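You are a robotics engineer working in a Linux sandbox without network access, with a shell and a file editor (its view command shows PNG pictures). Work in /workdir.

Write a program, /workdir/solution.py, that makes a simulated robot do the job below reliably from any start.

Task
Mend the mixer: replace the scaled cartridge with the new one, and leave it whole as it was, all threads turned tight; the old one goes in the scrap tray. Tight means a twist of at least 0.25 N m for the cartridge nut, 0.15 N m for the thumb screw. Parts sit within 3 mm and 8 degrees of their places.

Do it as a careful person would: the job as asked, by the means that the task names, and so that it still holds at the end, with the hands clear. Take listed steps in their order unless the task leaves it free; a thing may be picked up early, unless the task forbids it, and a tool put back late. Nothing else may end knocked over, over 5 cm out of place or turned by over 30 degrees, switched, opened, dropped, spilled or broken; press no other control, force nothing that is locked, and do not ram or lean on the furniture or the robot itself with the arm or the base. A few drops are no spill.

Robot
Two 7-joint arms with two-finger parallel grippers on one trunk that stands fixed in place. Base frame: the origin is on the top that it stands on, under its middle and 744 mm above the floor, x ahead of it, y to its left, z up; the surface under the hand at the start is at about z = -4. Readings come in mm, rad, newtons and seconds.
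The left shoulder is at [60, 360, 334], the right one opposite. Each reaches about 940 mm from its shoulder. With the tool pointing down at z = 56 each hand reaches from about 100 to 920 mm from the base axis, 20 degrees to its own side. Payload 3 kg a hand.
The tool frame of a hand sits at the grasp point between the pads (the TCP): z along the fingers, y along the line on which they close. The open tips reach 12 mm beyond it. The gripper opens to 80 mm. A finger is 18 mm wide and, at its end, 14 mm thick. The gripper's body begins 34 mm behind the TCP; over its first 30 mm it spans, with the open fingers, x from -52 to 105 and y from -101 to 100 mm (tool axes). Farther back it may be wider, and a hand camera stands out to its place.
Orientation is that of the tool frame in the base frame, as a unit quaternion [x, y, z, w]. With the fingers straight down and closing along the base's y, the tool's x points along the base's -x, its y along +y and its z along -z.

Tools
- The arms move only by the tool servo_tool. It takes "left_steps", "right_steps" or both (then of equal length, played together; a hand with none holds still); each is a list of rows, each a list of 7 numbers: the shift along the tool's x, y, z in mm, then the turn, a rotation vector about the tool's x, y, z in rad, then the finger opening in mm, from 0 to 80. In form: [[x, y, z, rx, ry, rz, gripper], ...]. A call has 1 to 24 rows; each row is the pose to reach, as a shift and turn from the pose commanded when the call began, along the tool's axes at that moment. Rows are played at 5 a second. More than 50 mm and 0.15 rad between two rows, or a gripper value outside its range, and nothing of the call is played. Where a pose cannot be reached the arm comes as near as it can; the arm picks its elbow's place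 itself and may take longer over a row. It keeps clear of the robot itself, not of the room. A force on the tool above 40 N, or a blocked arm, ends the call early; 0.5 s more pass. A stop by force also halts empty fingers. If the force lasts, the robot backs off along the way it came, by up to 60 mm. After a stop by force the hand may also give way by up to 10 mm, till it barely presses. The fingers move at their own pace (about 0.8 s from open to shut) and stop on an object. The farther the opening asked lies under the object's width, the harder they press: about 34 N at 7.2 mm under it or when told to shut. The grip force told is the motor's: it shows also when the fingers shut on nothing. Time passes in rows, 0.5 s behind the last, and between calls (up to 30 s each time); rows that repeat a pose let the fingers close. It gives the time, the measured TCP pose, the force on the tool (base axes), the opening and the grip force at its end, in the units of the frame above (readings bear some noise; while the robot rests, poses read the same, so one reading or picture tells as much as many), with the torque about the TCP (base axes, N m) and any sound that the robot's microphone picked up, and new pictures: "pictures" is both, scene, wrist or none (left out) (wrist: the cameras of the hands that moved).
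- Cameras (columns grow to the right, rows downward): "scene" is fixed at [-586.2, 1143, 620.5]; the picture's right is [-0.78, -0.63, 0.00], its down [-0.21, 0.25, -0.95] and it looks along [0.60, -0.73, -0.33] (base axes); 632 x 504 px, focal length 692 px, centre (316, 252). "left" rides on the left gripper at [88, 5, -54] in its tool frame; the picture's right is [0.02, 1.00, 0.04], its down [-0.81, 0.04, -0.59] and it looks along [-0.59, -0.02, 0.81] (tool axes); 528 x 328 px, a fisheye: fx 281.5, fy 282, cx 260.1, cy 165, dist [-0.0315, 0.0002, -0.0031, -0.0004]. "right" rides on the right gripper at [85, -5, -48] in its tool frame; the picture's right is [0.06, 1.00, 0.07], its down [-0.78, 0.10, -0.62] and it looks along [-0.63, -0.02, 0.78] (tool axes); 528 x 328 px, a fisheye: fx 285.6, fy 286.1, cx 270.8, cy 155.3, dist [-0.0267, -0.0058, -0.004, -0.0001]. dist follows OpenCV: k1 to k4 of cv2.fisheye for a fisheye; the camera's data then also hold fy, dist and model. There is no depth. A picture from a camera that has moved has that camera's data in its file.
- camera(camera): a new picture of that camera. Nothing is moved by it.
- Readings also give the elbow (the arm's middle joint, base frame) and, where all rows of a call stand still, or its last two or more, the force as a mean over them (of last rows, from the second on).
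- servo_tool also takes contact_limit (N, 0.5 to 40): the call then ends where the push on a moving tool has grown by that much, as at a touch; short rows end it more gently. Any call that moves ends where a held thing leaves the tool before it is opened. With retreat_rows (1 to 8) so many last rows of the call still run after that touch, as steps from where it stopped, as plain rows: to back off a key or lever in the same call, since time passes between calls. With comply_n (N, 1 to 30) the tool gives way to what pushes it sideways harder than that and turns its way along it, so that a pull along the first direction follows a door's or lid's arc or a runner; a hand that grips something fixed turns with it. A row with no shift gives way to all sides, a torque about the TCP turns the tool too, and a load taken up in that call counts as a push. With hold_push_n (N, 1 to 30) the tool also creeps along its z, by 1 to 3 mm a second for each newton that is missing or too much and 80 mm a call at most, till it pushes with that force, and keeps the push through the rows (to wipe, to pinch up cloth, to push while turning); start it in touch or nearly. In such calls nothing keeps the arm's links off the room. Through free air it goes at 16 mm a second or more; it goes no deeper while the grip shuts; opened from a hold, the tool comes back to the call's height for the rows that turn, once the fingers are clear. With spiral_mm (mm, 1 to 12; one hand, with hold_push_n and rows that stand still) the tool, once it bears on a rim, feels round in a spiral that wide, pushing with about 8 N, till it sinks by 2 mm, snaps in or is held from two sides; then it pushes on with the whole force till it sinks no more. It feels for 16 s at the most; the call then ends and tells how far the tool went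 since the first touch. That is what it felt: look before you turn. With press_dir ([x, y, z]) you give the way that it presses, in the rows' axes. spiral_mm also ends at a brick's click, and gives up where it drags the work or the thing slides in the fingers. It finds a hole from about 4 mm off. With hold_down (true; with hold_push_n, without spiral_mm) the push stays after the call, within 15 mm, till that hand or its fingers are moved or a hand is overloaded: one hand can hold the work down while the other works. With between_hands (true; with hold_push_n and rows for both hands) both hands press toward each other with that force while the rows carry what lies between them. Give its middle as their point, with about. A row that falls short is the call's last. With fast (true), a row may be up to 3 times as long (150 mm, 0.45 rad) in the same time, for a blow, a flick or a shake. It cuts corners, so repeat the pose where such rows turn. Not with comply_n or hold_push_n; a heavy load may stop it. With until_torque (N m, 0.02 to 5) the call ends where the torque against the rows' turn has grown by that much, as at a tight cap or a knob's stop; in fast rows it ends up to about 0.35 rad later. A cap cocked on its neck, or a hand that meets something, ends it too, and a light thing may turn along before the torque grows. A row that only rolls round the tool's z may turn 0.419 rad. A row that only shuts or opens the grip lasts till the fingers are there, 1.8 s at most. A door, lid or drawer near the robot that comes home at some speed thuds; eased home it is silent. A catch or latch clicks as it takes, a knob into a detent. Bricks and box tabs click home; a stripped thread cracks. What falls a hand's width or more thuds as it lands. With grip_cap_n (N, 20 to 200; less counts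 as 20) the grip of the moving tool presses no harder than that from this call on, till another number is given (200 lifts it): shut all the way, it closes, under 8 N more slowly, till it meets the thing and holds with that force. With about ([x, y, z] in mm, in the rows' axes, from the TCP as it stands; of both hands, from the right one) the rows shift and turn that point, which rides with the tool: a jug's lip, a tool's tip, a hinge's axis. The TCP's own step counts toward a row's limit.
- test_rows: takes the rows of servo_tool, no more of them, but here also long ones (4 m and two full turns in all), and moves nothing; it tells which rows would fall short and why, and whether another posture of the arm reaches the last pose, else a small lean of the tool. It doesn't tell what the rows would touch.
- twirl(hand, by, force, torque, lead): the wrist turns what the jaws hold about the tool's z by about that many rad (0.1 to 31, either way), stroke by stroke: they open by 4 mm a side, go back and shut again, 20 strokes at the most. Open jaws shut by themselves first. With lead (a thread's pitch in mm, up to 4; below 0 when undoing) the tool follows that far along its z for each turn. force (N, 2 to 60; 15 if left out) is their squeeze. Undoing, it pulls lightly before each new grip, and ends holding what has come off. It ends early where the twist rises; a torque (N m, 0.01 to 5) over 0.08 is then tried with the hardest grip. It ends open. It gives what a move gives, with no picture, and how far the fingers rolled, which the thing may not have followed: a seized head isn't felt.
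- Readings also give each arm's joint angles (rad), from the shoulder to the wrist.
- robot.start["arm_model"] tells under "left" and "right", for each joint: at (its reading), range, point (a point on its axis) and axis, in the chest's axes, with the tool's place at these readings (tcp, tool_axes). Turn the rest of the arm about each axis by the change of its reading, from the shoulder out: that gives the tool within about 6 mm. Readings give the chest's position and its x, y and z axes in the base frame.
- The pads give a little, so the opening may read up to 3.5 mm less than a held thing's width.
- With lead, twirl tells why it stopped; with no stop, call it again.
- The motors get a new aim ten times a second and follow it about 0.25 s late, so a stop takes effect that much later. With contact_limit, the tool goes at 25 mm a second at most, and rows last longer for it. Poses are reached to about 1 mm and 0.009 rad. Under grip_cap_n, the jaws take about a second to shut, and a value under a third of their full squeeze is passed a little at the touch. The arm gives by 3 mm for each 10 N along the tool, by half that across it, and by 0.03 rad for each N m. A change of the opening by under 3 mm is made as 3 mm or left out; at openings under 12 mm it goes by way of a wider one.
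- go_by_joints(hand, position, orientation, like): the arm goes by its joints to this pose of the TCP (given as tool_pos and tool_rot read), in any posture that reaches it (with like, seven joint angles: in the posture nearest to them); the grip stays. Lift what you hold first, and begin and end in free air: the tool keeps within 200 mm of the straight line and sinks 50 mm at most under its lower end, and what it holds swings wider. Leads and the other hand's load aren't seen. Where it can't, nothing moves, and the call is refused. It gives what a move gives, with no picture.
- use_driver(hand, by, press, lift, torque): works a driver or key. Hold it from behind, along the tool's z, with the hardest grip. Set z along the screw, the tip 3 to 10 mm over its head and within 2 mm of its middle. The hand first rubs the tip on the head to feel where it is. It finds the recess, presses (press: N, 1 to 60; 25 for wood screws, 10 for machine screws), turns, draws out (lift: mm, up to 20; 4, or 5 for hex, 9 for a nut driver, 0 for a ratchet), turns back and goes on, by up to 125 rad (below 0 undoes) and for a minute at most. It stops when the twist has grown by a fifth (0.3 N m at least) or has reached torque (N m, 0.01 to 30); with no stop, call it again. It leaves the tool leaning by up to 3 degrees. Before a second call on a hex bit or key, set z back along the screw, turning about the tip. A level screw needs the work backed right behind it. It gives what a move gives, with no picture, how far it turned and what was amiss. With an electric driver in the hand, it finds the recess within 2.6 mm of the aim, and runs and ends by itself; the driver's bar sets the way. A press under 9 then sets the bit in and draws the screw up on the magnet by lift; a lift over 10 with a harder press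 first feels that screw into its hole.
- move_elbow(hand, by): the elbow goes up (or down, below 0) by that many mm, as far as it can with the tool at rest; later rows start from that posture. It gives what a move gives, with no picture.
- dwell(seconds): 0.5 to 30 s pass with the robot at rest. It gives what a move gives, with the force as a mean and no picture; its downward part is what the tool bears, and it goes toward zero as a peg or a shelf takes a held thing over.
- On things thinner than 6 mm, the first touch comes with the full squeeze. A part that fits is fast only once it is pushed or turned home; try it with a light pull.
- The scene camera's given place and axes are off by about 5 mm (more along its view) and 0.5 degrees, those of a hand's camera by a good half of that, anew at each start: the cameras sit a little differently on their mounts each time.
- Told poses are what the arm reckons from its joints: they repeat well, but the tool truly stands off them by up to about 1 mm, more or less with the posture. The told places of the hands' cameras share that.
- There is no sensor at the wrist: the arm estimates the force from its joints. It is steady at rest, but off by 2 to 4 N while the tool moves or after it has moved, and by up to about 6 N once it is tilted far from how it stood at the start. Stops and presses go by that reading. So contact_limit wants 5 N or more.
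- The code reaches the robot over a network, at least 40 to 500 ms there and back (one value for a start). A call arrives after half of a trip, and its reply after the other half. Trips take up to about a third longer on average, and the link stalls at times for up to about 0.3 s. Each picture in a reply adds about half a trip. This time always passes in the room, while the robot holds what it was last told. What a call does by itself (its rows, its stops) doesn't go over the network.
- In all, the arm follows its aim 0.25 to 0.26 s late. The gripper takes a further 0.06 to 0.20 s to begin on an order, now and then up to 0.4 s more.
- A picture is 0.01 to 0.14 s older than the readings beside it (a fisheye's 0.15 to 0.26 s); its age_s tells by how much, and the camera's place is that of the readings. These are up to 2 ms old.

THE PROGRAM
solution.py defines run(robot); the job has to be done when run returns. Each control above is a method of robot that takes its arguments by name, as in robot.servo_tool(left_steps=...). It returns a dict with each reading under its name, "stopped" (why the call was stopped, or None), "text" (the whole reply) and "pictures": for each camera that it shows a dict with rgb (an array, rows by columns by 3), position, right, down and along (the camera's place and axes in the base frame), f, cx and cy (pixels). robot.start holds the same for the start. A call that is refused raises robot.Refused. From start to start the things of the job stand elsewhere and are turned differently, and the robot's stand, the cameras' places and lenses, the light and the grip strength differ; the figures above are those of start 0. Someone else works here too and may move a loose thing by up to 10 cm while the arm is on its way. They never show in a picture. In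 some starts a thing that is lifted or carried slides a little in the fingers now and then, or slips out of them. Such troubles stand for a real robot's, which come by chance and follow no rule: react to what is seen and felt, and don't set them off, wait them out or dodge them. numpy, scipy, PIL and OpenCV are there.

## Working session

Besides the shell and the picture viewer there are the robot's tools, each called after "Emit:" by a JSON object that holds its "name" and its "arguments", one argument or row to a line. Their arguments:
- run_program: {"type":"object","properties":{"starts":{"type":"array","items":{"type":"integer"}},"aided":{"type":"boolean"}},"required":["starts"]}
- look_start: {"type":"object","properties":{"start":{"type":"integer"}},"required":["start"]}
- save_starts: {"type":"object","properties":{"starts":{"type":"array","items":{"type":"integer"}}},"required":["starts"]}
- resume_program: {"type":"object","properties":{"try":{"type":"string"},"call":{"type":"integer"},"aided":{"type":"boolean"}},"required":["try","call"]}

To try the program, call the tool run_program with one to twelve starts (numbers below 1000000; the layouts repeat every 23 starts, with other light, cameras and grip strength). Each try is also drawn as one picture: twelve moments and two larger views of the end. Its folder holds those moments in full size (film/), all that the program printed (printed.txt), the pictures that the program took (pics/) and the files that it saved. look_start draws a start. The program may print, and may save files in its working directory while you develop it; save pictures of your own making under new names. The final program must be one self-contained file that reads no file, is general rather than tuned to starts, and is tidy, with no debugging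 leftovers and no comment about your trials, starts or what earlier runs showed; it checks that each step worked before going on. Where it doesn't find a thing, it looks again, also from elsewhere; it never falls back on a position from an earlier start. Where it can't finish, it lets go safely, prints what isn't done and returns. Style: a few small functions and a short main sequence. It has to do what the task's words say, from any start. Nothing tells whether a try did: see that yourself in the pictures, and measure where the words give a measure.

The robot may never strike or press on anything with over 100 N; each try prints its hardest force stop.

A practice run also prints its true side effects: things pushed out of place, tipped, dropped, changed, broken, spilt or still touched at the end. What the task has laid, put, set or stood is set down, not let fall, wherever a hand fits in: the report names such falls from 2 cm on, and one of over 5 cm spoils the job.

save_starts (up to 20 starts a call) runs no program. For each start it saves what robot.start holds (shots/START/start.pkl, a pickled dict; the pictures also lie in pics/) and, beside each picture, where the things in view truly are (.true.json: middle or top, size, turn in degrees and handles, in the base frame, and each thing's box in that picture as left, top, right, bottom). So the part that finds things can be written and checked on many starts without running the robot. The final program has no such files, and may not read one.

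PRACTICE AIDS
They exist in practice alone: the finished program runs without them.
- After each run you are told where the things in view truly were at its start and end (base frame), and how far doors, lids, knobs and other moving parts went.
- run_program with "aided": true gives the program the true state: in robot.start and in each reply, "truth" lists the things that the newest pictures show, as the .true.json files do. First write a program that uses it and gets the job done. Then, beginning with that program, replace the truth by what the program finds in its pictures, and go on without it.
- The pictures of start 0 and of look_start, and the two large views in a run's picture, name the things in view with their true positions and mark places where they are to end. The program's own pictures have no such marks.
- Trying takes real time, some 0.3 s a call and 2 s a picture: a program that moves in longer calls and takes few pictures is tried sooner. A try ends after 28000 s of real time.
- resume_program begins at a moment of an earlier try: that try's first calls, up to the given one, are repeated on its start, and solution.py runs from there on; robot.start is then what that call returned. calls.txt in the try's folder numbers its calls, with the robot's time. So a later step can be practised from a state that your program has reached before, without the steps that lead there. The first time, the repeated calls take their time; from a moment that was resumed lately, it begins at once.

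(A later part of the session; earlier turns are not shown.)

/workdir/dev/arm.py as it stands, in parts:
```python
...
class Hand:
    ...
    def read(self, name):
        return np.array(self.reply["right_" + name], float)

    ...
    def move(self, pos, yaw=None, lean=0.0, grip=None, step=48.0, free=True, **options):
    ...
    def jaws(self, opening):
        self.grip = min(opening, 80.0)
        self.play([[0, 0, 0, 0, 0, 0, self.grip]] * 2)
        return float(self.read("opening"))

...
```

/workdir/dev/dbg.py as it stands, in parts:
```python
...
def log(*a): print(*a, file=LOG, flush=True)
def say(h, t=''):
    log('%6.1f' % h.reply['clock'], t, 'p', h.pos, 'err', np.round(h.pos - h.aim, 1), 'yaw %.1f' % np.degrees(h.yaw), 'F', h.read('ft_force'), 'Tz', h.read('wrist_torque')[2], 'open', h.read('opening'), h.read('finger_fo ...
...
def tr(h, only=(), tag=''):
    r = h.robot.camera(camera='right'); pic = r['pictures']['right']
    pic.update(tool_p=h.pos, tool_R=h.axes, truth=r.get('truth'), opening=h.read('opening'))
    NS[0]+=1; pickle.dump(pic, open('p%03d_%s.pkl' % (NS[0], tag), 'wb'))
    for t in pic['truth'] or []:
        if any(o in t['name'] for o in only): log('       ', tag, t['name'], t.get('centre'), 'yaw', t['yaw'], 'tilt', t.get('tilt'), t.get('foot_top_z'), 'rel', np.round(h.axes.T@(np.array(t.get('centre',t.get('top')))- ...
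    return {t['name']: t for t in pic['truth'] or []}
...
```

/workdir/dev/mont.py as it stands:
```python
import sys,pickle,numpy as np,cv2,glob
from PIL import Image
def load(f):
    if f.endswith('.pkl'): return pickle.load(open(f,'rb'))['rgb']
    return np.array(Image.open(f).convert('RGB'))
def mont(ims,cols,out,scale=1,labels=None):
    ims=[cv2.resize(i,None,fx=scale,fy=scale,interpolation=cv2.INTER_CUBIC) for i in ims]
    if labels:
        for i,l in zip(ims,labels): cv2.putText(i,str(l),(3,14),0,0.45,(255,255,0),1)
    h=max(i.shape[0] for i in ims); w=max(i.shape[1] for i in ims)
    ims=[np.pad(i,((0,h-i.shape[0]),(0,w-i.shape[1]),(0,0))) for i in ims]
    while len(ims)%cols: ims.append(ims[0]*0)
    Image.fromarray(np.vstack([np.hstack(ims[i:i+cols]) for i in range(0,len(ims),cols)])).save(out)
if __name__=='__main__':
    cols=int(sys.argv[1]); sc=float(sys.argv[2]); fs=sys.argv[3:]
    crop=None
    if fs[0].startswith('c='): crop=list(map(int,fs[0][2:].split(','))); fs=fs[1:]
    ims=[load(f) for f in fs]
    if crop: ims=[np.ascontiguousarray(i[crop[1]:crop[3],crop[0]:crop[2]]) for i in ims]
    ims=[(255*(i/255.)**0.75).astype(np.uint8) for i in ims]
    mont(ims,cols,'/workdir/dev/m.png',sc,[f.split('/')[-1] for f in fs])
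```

Emit:
{"name": "run_program", "arguments": {
  "starts": [139,143],
  "aided": true
}}

```text
start 139: the program ran to its end; ended at 78 s after 43 calls; force stops 1, the hardest at 40 N; side effects: none; picture: runs/019_start139/film.png
truly, at the start (base frame, mm): new cartridge middle [163.0, 251.0, 35.0], turned 145.0 degrees; mixer handle middle [133.0, 119.0, 131.0], turned -97.0 degrees; tap shroud middle [164.0, 116.0, 110.0], turned -97.0 degrees; thumb screw middle [164.0, 116.0, 141.0], turned -140.0 degrees; scrap top [177.0, -104.0, -2.0], turned -95.0 degrees; leaflet middle [494.0, 370.0, 118.0], turned -109.0 degrees; screw rest middle [204.0, 420.0, 4.0], turned -144.0 degrees
truly, at the end (base frame, mm): new cartridge middle [163.0, 251.0, 35.0], turned 145.0 degrees; mixer handle middle [133.0, 119.0, 131.0], turned -97.0 degrees; tap shroud middle [164.0, 116.0, 110.0], turned -97.0 degrees; thumb screw middle [164.0, 116.0, 141.0], turned -140.0 degrees; scrap top [177.0, -104.0, -2.0], turned -95.0 degrees; scrap tray middle [177.0, -104.0, 9.0], turned -95.0 degrees

start 143: the program ran to its end; ended at 482 s after 289 calls; force stops 0; side effects: none; picture: runs/019_start143/film.png
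truly, at the start (base frame, mm): new cartridge middle [361.0, 203.0, 42.0], turned 14.0 degrees; mixer handle middle [107.0, 164.0, 149.0], turned -91.0 degrees; tap shroud middle [142.0, 164.0, 124.0], turned -91.0 degrees; thumb screw middle [142.0, 164.0, 159.0], turned 67.0 degrees; scrap top [136.0, -66.0, 1.0], turned -86.0 degrees; leaflet middle [387.0, 529.0, 128.0], turned -93.0 degrees; screw rest middle [130.0, 507.0, 7.0], turned -58.0 degrees
truly, at the end (base frame, mm): new cartridge middle [285.0, 157.0, 15.0], turned -119.0 degrees; limiter ring middle [427.0, 43.0, 2.0], turned -28.0 degrees; mixer handle middle [285.0, 40.0, 7.0], turned -90.0 degrees; cartridge nut middle [416.0, -64.0, 7.0], turned 174.0 degrees; tap shroud middle [307.0, -67.0, 9.0], turned -63.0 degrees; thumb screw middle [320.0, 40.0, 17.0], turned -84.0 degrees; scaled cartridge middle [135.0, -67.0, 46.0], turned 169.0 degrees; scrap top [136.0, -66.0, 1.0], turned -86.0 degrees; scrap tray middle [136.0, -66.0, 12.0], turned -86.0 degrees
```

```bash
cd /workdir && cut -c1-200 runs/019_start139/log.txt; echo; cut -c1-170 runs/019_start143/log.txt | head -90
```

```text
    9  measure 
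   37   round_match -> (0.00, [477.2 197.1]) p3
   37   round_match -> (0.59, [165.8 114.1]) p3
   37   round_match -> (0.58, [165.1 116.9]) p3
   37   spot_match -> (0.02, [392.0 -480.0]) p3
   37   spot_match -> (0.71, [160.0 260.0]) p3
   37   spot_match -> (0.38, [164.0 248.0]) p3
   50     STOP stopped in row 6 (right hand): the force on the tool passed its limit at 40 N (the readings are from after the stop); th
   50     TROUBLE in lower stopped in row 6 (right hand): the force on the tool passed its limit at 40 N (the readings are from after the stop); the commanded pose is now the measured one [354.9 56.4 
   50  FAILED Trouble('stopped in row 6 (right hand): the force on the tool passed its limit at 40 N (the readings are from after the stop); the commanded pose is now the measured one')  every row is 
   60  TRUE mixer handle [133.0, 119.0, 131.0] -97.0 2 [119.0, 143.0]
   66  TRUE mixer handle [133.0, 119.0, 131.0] -97.0 2 [119.0, 143.0]
   77  TRUE mixer handle [133.0, 119.0, 131.0] -97.0 2 [119.0, 143.0]

    9  measure 
   32   round_match -> (-0.00, [114.1 -405.7]) p3
   32   round_match -> (0.83, [144.5 167.6]) p3
   32   round_match -> (0.66, [144.0 164.7]) p3
   32   spot_match -> (0.65, [356.0 212.0]) p3
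   32   spot_match -> (0.76, [364.0 208.0]) p3
   32   spot_match -> (0.71, [364.0 204.0]) p3
   45    lower -> 21.30 
   46   touch -> -2.70 
   46   find thumb screw, [144.5 167.6], 165.60
   56    round_match -> (0.58, [147.2 160.8]) p4
   56     -> ([146.3 162.1], {}) 
   56     TRUE [142.0, 164.0, 159.0] yaw 67.0 tilt 0 err [4.32 -1.95]
   70    lower -> 32.20 
   71   touch -> 172.80 
   71   find thumb screw, [146.3 162.1], 172.80
   80    round_match -> (0.52, [145.9 160.1]) p5
   80     -> ([146.2 162.1], {}) 
   80     TRUE [142.0, 164.0, 159.0] yaw 67.0 tilt 0 err [4.15 -1.90]
   80   bar_angle -> 3.13 
  112  MEASURED [142.3 163.6] table -2.7 scale 1.043 lever -90.5 mount [3.33 -1.76 1.81] tray [138.0 -70.0]
  112  unscrew thumb screw
  198  TRUE done thumb screw [142.0, 164.0, 163.0] yaw -84.0 tilt 0 [149.0, 176.0] rel [-0.71 0.26 14.3] p6
  198  take_off handle
  209   grasp -> [142.3 163.6 151.6 2.78 0.00] 
  209   TRUE held handle [107.0, 164.0, 148.0] yaw -91.0 tilt 2 [136.0, 161.0] rel [-33.6 12.1 3.91] p7
  221   lower -> -1.69 
  224  TRUE done handle [285.0, 40.0, 7.0] yaw -90.0 tilt 0 [-3.0, 18.0] rel [-33.5 12.2 52.9] p8
  224  take_off shroud
  235     NOTE ['heard: pop']
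  235   grasp -> [142.3 163.6 127.1 2.10 0.00] 
  235   TRUE held shroud [142.0, 163.0, 124.0] yaw -91.0 tilt 0 [112.0, 137.0] rel [-0.23 -0.38 3.10] p9
  247   lower -> -0.23 
  251  TRUE done shroud [307.0, -67.0, 9.0] yaw -63.0 tilt 0 [-3.0, 22.0] rel [-1.34 -0.04 53.2] p10
  251  take_off limiter ring
  261   grasp -> [142.3 163.6 136.7 2.10 0.00] 
  261   TRUE held limiter ring [142.0, 164.0, 128.0] yaw -91.0 tilt 0 [123.0, 133.0] rel [-0.64 -0.28 9.0] p11
  274   lower -> 0.05 
  277  TRUE done limiter ring [427.0, 43.0, 2.0] yaw -28.0 tilt 0 [-3.0, 6.0] rel [-0.02 0.60 58.6] p12
  277  unscrew cartridge nut
  332  TRUE done cartridge nut [142.0, 164.0, 117.0] yaw 122.0 tilt 0 [107.0, 127.0] rel [-0.58 0.65 13.2] p13
  332  take_off cartridge nut
  342   grasp -> [142.3 163.6 132.5 2.10 0.00] 
  342   TRUE held cartridge nut [142.0, 164.0, 117.0] yaw 122.0 tilt 0 [107.0, 127.0] rel [-0.35 0.08 16.1] p14
  355   lower -> 1.53 
  358  TRUE done cartridge nut [416.0, -64.0, 7.0] yaw 174.0 tilt 0 [-3.0, 17.0] rel [-0.67 0.29 65.4] p15
  358  scrap scaled cartridge
  368   find_tray -> [135.0 -67.0] 
  379   grasp -> [142.3 163.6 145.9 1.56 0.00] 
  379   TRUE held scaled cartridge [142.0, 164.0, 109.0] yaw -91.0 tilt 0 [64.0, 154.0] rel [0.41 0.29 37.0] p17
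  393   lower -> -0.46 
  396  TRUE done scaled cartridge [135.0, -67.0, 46.0] yaw 169.0 tilt 0 [1.0, 91.0] rel [0.05 -0.41 88.1] p18
  396  refit new cartridge
  396   fetch new cartridge
  396    find new cartridge, [364.0 208.0], 86.98
  412     round_match -> (0.36, [361.6 204.2]) p19
  412      -> ([360.6 203.0], {}) 
  412      TRUE [361.0, 203.0, 42.0] yaw 14.0 tilt 0 err [-0.40 -0.00]
  412    bar_angle -> 0.24 
  427    approach -> [360.6 203.0 79.7 0.24 0.00] tests 2
  436    grasp -> [360.6 203.0 79.7 0.24 0.00] 
  436    TRUE held new cartridge [361.0, 204.0, 42.0] yaw 14.0 tilt 0 [-3.0, 87.0] rel [0.06 0.22 37.4] p20
  452   lower -> 21.50 
  461   STOP stopped in row 2 (right hand): it sank and bears again, or is held from two sides; the commanded pose is now the measure
  461   NOTE ['the right tool went since the first touch: [1.9, -0.5, -5.6]']
  461   TROUBLE in refit stopped in row 2 (right hand): it sank and bears again, or is held from two sides; the commanded pose is now the measured one [144.4 164.6 161.9 
  461  FAILED Trouble('stopped in row 2 (right hand): it sank and bears again, or is held from two sides; the commanded pose is now the measured one')  every row is in re
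  469  NOTE ['heard: thud']
  469  TRUE new cartridge [285.0, 157.0, 15.0] -119.0 90 [-7.0, 37.0]
  473  TRUE new cartridge [285.0, 157.0, 15.0] -119.0 90 [-7.0, 38.0]
  482   STOP stopped in row 4 (right hand): the arm was blocked (upper arm on something outside); the commanded pose is now the measu
  482   NOTE ['the right upper arm leant on something, up to 49 N']
  482   TROUBLE in approach stopped in row 4 (right hand): the arm was blocked (upper arm on something outside); the commanded pose is now the measured one [361.8 -83.7 3
  482  no look Trouble('stopped in row 4 (right hand): the arm was blocked (upper arm on something outside); the commanded pose is now the measured one')
```

```bash
cd /workdir && awk '$2>434 && $2<462' runs/019_start143/calls.txt | tr '\n' ';'; awk '$2>37 && $2<52' runs/019_start139/calls.txt | tr '\n' ';'; python3 dev/mont.py 2 1 runs/019_start143/film/1[01]*
```

```text
265 434.6 s servo_tool;266 436.1 s servo_tool;267 436.3 s camera;268 438.7 s servo_tool;269 438.9 s test_rows;270 442.7 s servo_tool;271 443.6 s servo_tool;272 446.3 s servo_tool;273 448.3 s servo_tool;274 450.2 s servo_tool;275 451.8 s servo_tool;276 461.3 s servo_tool;277 461.4 s test_rows;21 37.5 s camera;22 38.4 s test_rows;23 43.4 s servo_tool;24 45.4 s servo_tool;25 47.3 s servo_tool;26 49.5 s servo_tool;27 50.0 s test_rows;
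```

View /workdir/dev/m.png

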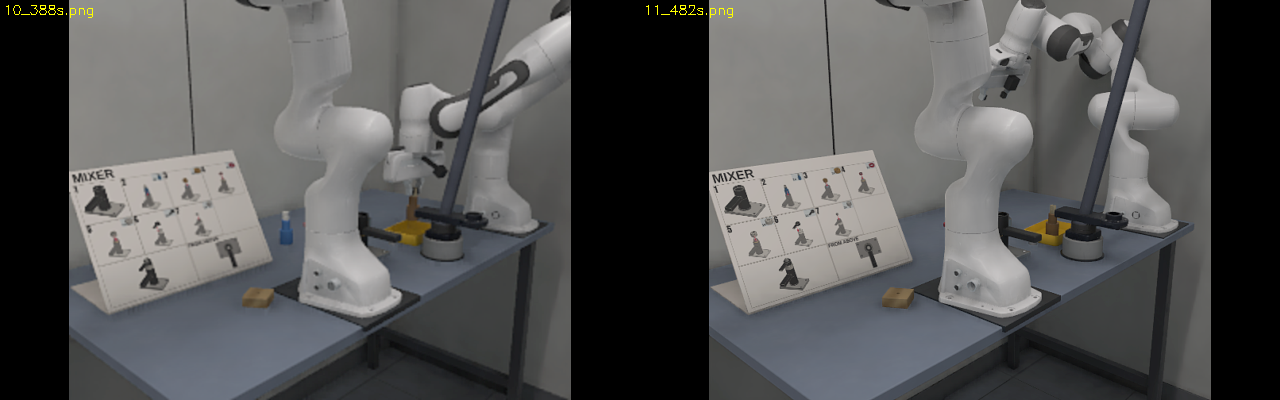

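```bash
cd /workdir && cat > dev/e9.py <<'E'
def run(robot):
    h = Hand(robot)
    def el(t): log(t, 'elbow', h.read('elbow'), h.read('joint angles'))
    say(h,'start'); el('start'); tr(h, ['new'])
    p = h.pos
    for z in (200, 180, 172, 168, 165, 162, 159, 156, 152, 148, 144):
        h.move([142.3,163.6,z], step=2, free=False); log(z, h.pos, h.read('ft_force'), h.read('wrist_torque')); tr(h, ['new'])
    h.jaws(40); h.move([142,164,240]); el('up')
    h.reply = robot.move_elbow(hand='right', by=200); el('elbow'); say(h)
    h.move([300,0,240], 2.1); el('hub')
    h.reply = robot.move_elbow(hand='right', by=200); el('elbow'); say(h)
    h.move([235,-30,390], 0, 0.5); el('B')
    h.move([385,-100,390], 3.14, 0.5); el('C')
    h.reply = robot.move_elbow(hand='right', by=200); el('elbow'); say(h)
    print('\n'*1500)
E
cat dev/arm.py dev/dbg.py dev/e9.py > solution.py
```

```text
(no output)
```

Emit:
{"name": "resume_program", "arguments": {
  "try": "019_start143",
  "call": 271,
  "aided": true
}}

```text
start 143: the program ran to its end; ended at 482 s after 32 calls; force stops 0; side effects: none; picture: runs/020_start143/film.png
truly, at the start (base frame, mm): new cartridge middle [361.0, 203.0, 42.0], turned 14.0 degrees; mixer handle middle [107.0, 164.0, 149.0], turned -91.0 degrees; tap shroud middle [142.0, 164.0, 124.0], turned -91.0 degrees; thumb screw middle [142.0, 164.0, 159.0], turned 67.0 degrees; scrap top [136.0, -66.0, 1.0], turned -86.0 degrees; leaflet middle [387.0, 529.0, 128.0], turned -93.0 degrees; screw rest middle [130.0, 507.0, 7.0], turned -58.0 degrees
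truly, at the end (base frame, mm): new cartridge middle [142.0, 165.0, 112.0], turned 89.0 degrees; limiter ring middle [427.0, 43.0, 2.0], turned -28.0 degrees; mixer handle middle [285.0, 40.0, 7.0], turned -90.0 degrees; cartridge nut middle [416.0, -64.0, 7.0], turned 174.0 degrees; tap shroud middle [307.0, -67.0, 9.0], turned -63.0 degrees; thumb screw middle [320.0, 40.0, 17.0], turned -84.0 degrees; scaled cartridge middle [135.0, -67.0, 46.0], turned 169.0 degrees; scrap top [136.0, -66.0, 1.0], turned -86.0 degrees
```

```bash
cd /workdir && cut -c1-250 runs/020*/log.txt
```

```text
 443.6 start p [143.2 163.5 210.1] err [0. 0. 0.] yaw 89.4 F [-0.2  1.1 -1.1] Tz -0.12 open 9.4 32.0 []
start elbow [  40. -238.  636.] [ 2.248  0.169 -0.84   2.267  0.178  0.766 -0.271]
         new cartridge [143.0, 163.0, 173.0] yaw 89.0 tilt 0 [127.0, 218.0] rel [ 0.6  0.4 37.1]
200 [141.1 164.3 201. ] [ 2.1  1.2 -0.2] [-0.27  0.17  0.01]
         new cartridge [141.0, 164.0, 163.0] yaw 89.0 tilt 1 [118.0, 208.0] rel [ 0.2  0.  38. ]
180 [141.6 164.1 180.5] [ 1.8  0.4 -0.3] [-0.16  0.12  0.13]
         new cartridge [142.0, 164.0, 143.0] yaw 89.0 tilt 1 [98.0, 188.0] rel [-0.1 -0.5 37.5]
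172 [142.3 164.6 175.5] [ 0.5 -1.4  7.6] [-0.25  0.11 -0.08]
         new cartridge [142.0, 164.0, 138.0] yaw 89.0 tilt 1 [93.0, 183.0] rel [ 0.3  0.1 37.5]
168 [142.1 164.5 173.1] [1.8 0.5 9.8] [-0.3   0.04 -0.02]
         new cartridge [142.0, 164.0, 135.0] yaw 89.0 tilt 0 [90.0, 181.0] rel [ 0.4  0.  38.1]
165 [141.7 165.  169.3] [ 1.4  1.7 10. ] [-0.35  0.05 -0.02]
         new cartridge [142.0, 164.0, 132.0] yaw 89.0 tilt 0 [87.0, 177.0] rel [ 1.  -0.4 37.3]
162 [141.7 164.9 167.5] [ 1.2  0.3 12.2] [-0.41  0.13  0.01]
         new cartridge [142.0, 165.0, 130.0] yaw 89.0 tilt 0 [85.0, 175.0] rel [-0.1 -0.4 37.5]
159 [141.9 165.1 164.5] [ 0.7  0.2 12.1] [-0.26  0.17  0.05]
         new cartridge [142.0, 165.0, 127.0] yaw 89.0 tilt 1 [82.0, 172.0] rel [ 0.2 -0.2 37.5]
156 [142.1 165.3 161.5] [ 0.5 -1.2 11.8] [-0.33 -0.05  0.02]
         new cartridge [142.0, 165.0, 124.0] yaw 89.0 tilt 1 [79.0, 169.0] rel [ 0.1  0.  37.5]
152 [142.3 165.5 158.1] [ 0.4  0.4 12.1] [-0.3  -0.07 -0.01]
         new cartridge [142.0, 165.0, 121.0] yaw 89.0 tilt 1 [75.0, 166.0] rel [ 0.5  0.2 37.1]
148 [142.1 165.4 153.5] [ 1.  -0.9 12.1] [-0.45 -0.09 -0.01]
         new cartridge [142.0, 165.0, 116.0] yaw 89.0 tilt 1 [71.0, 161.0] rel [ 0.3 -0.  37.5]
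144 [141.9 165.5 149.7] [ 0.5 -2.3 11.9] [-0.24 -0.08 -0.06]
         new cartridge [142.0, 165.0, 112.0] yaw 89.0 tilt 1 [67.0, 158.0] rel [ 0.3 -0.2 37.7]
up elbow [  56.  -254.9  643.1] [ 2.203  0.091 -0.792  2.241  0.087  0.84  -0.206]
elbow elbow [  56.  -254.9  643.1] [ 2.201  0.094 -0.791  2.239  0.089  0.841 -0.208]
 466.7  p [141.4 164.1 240. ] err [-0.3  0.1 -0.1] yaw 89.4 F [2.2 1.2 0.4] Tz -0.09 open 40.3 0.0 []
hub elbow [ 154.1 -400.   643.8] [ 1.981 -0.375 -1.005  2.548 -0.424  0.845 -0.808]
elbow elbow [  89.2 -360.   659.1] [ 1.332 -0.22  -0.349  2.562 -0.11   0.791 -1.037]
 470.2  p [300.    1.  240.2] err [0.  0.7 0.4] yaw 120.3 F [-0.5  0.7 -0.7] Tz -0.15 open 40.3 0.0 []
B elbow [  48.1 -405.1  656.9] [ 1.042 -0.391 -0.143  2.316  0.337  1.531  0.852]
C elbow [  64.2 -515.1  621.1] [ 1.347 -0.71  -0.478  2.595 -0.845  1.031 -1.824]
elbow elbow [-1.000e-01 -4.669e+02  6.370e+02] [ 0.955 -0.635 -0.157  2.625 -0.6    0.876 -1.998]
 482.2  p [385.4 -99.2 390.1] err [0.3 0.5 0.1] yaw 179.9 F [3.4 0.6 1.3] Tz 0.04 open 40.3 0.0 []
```

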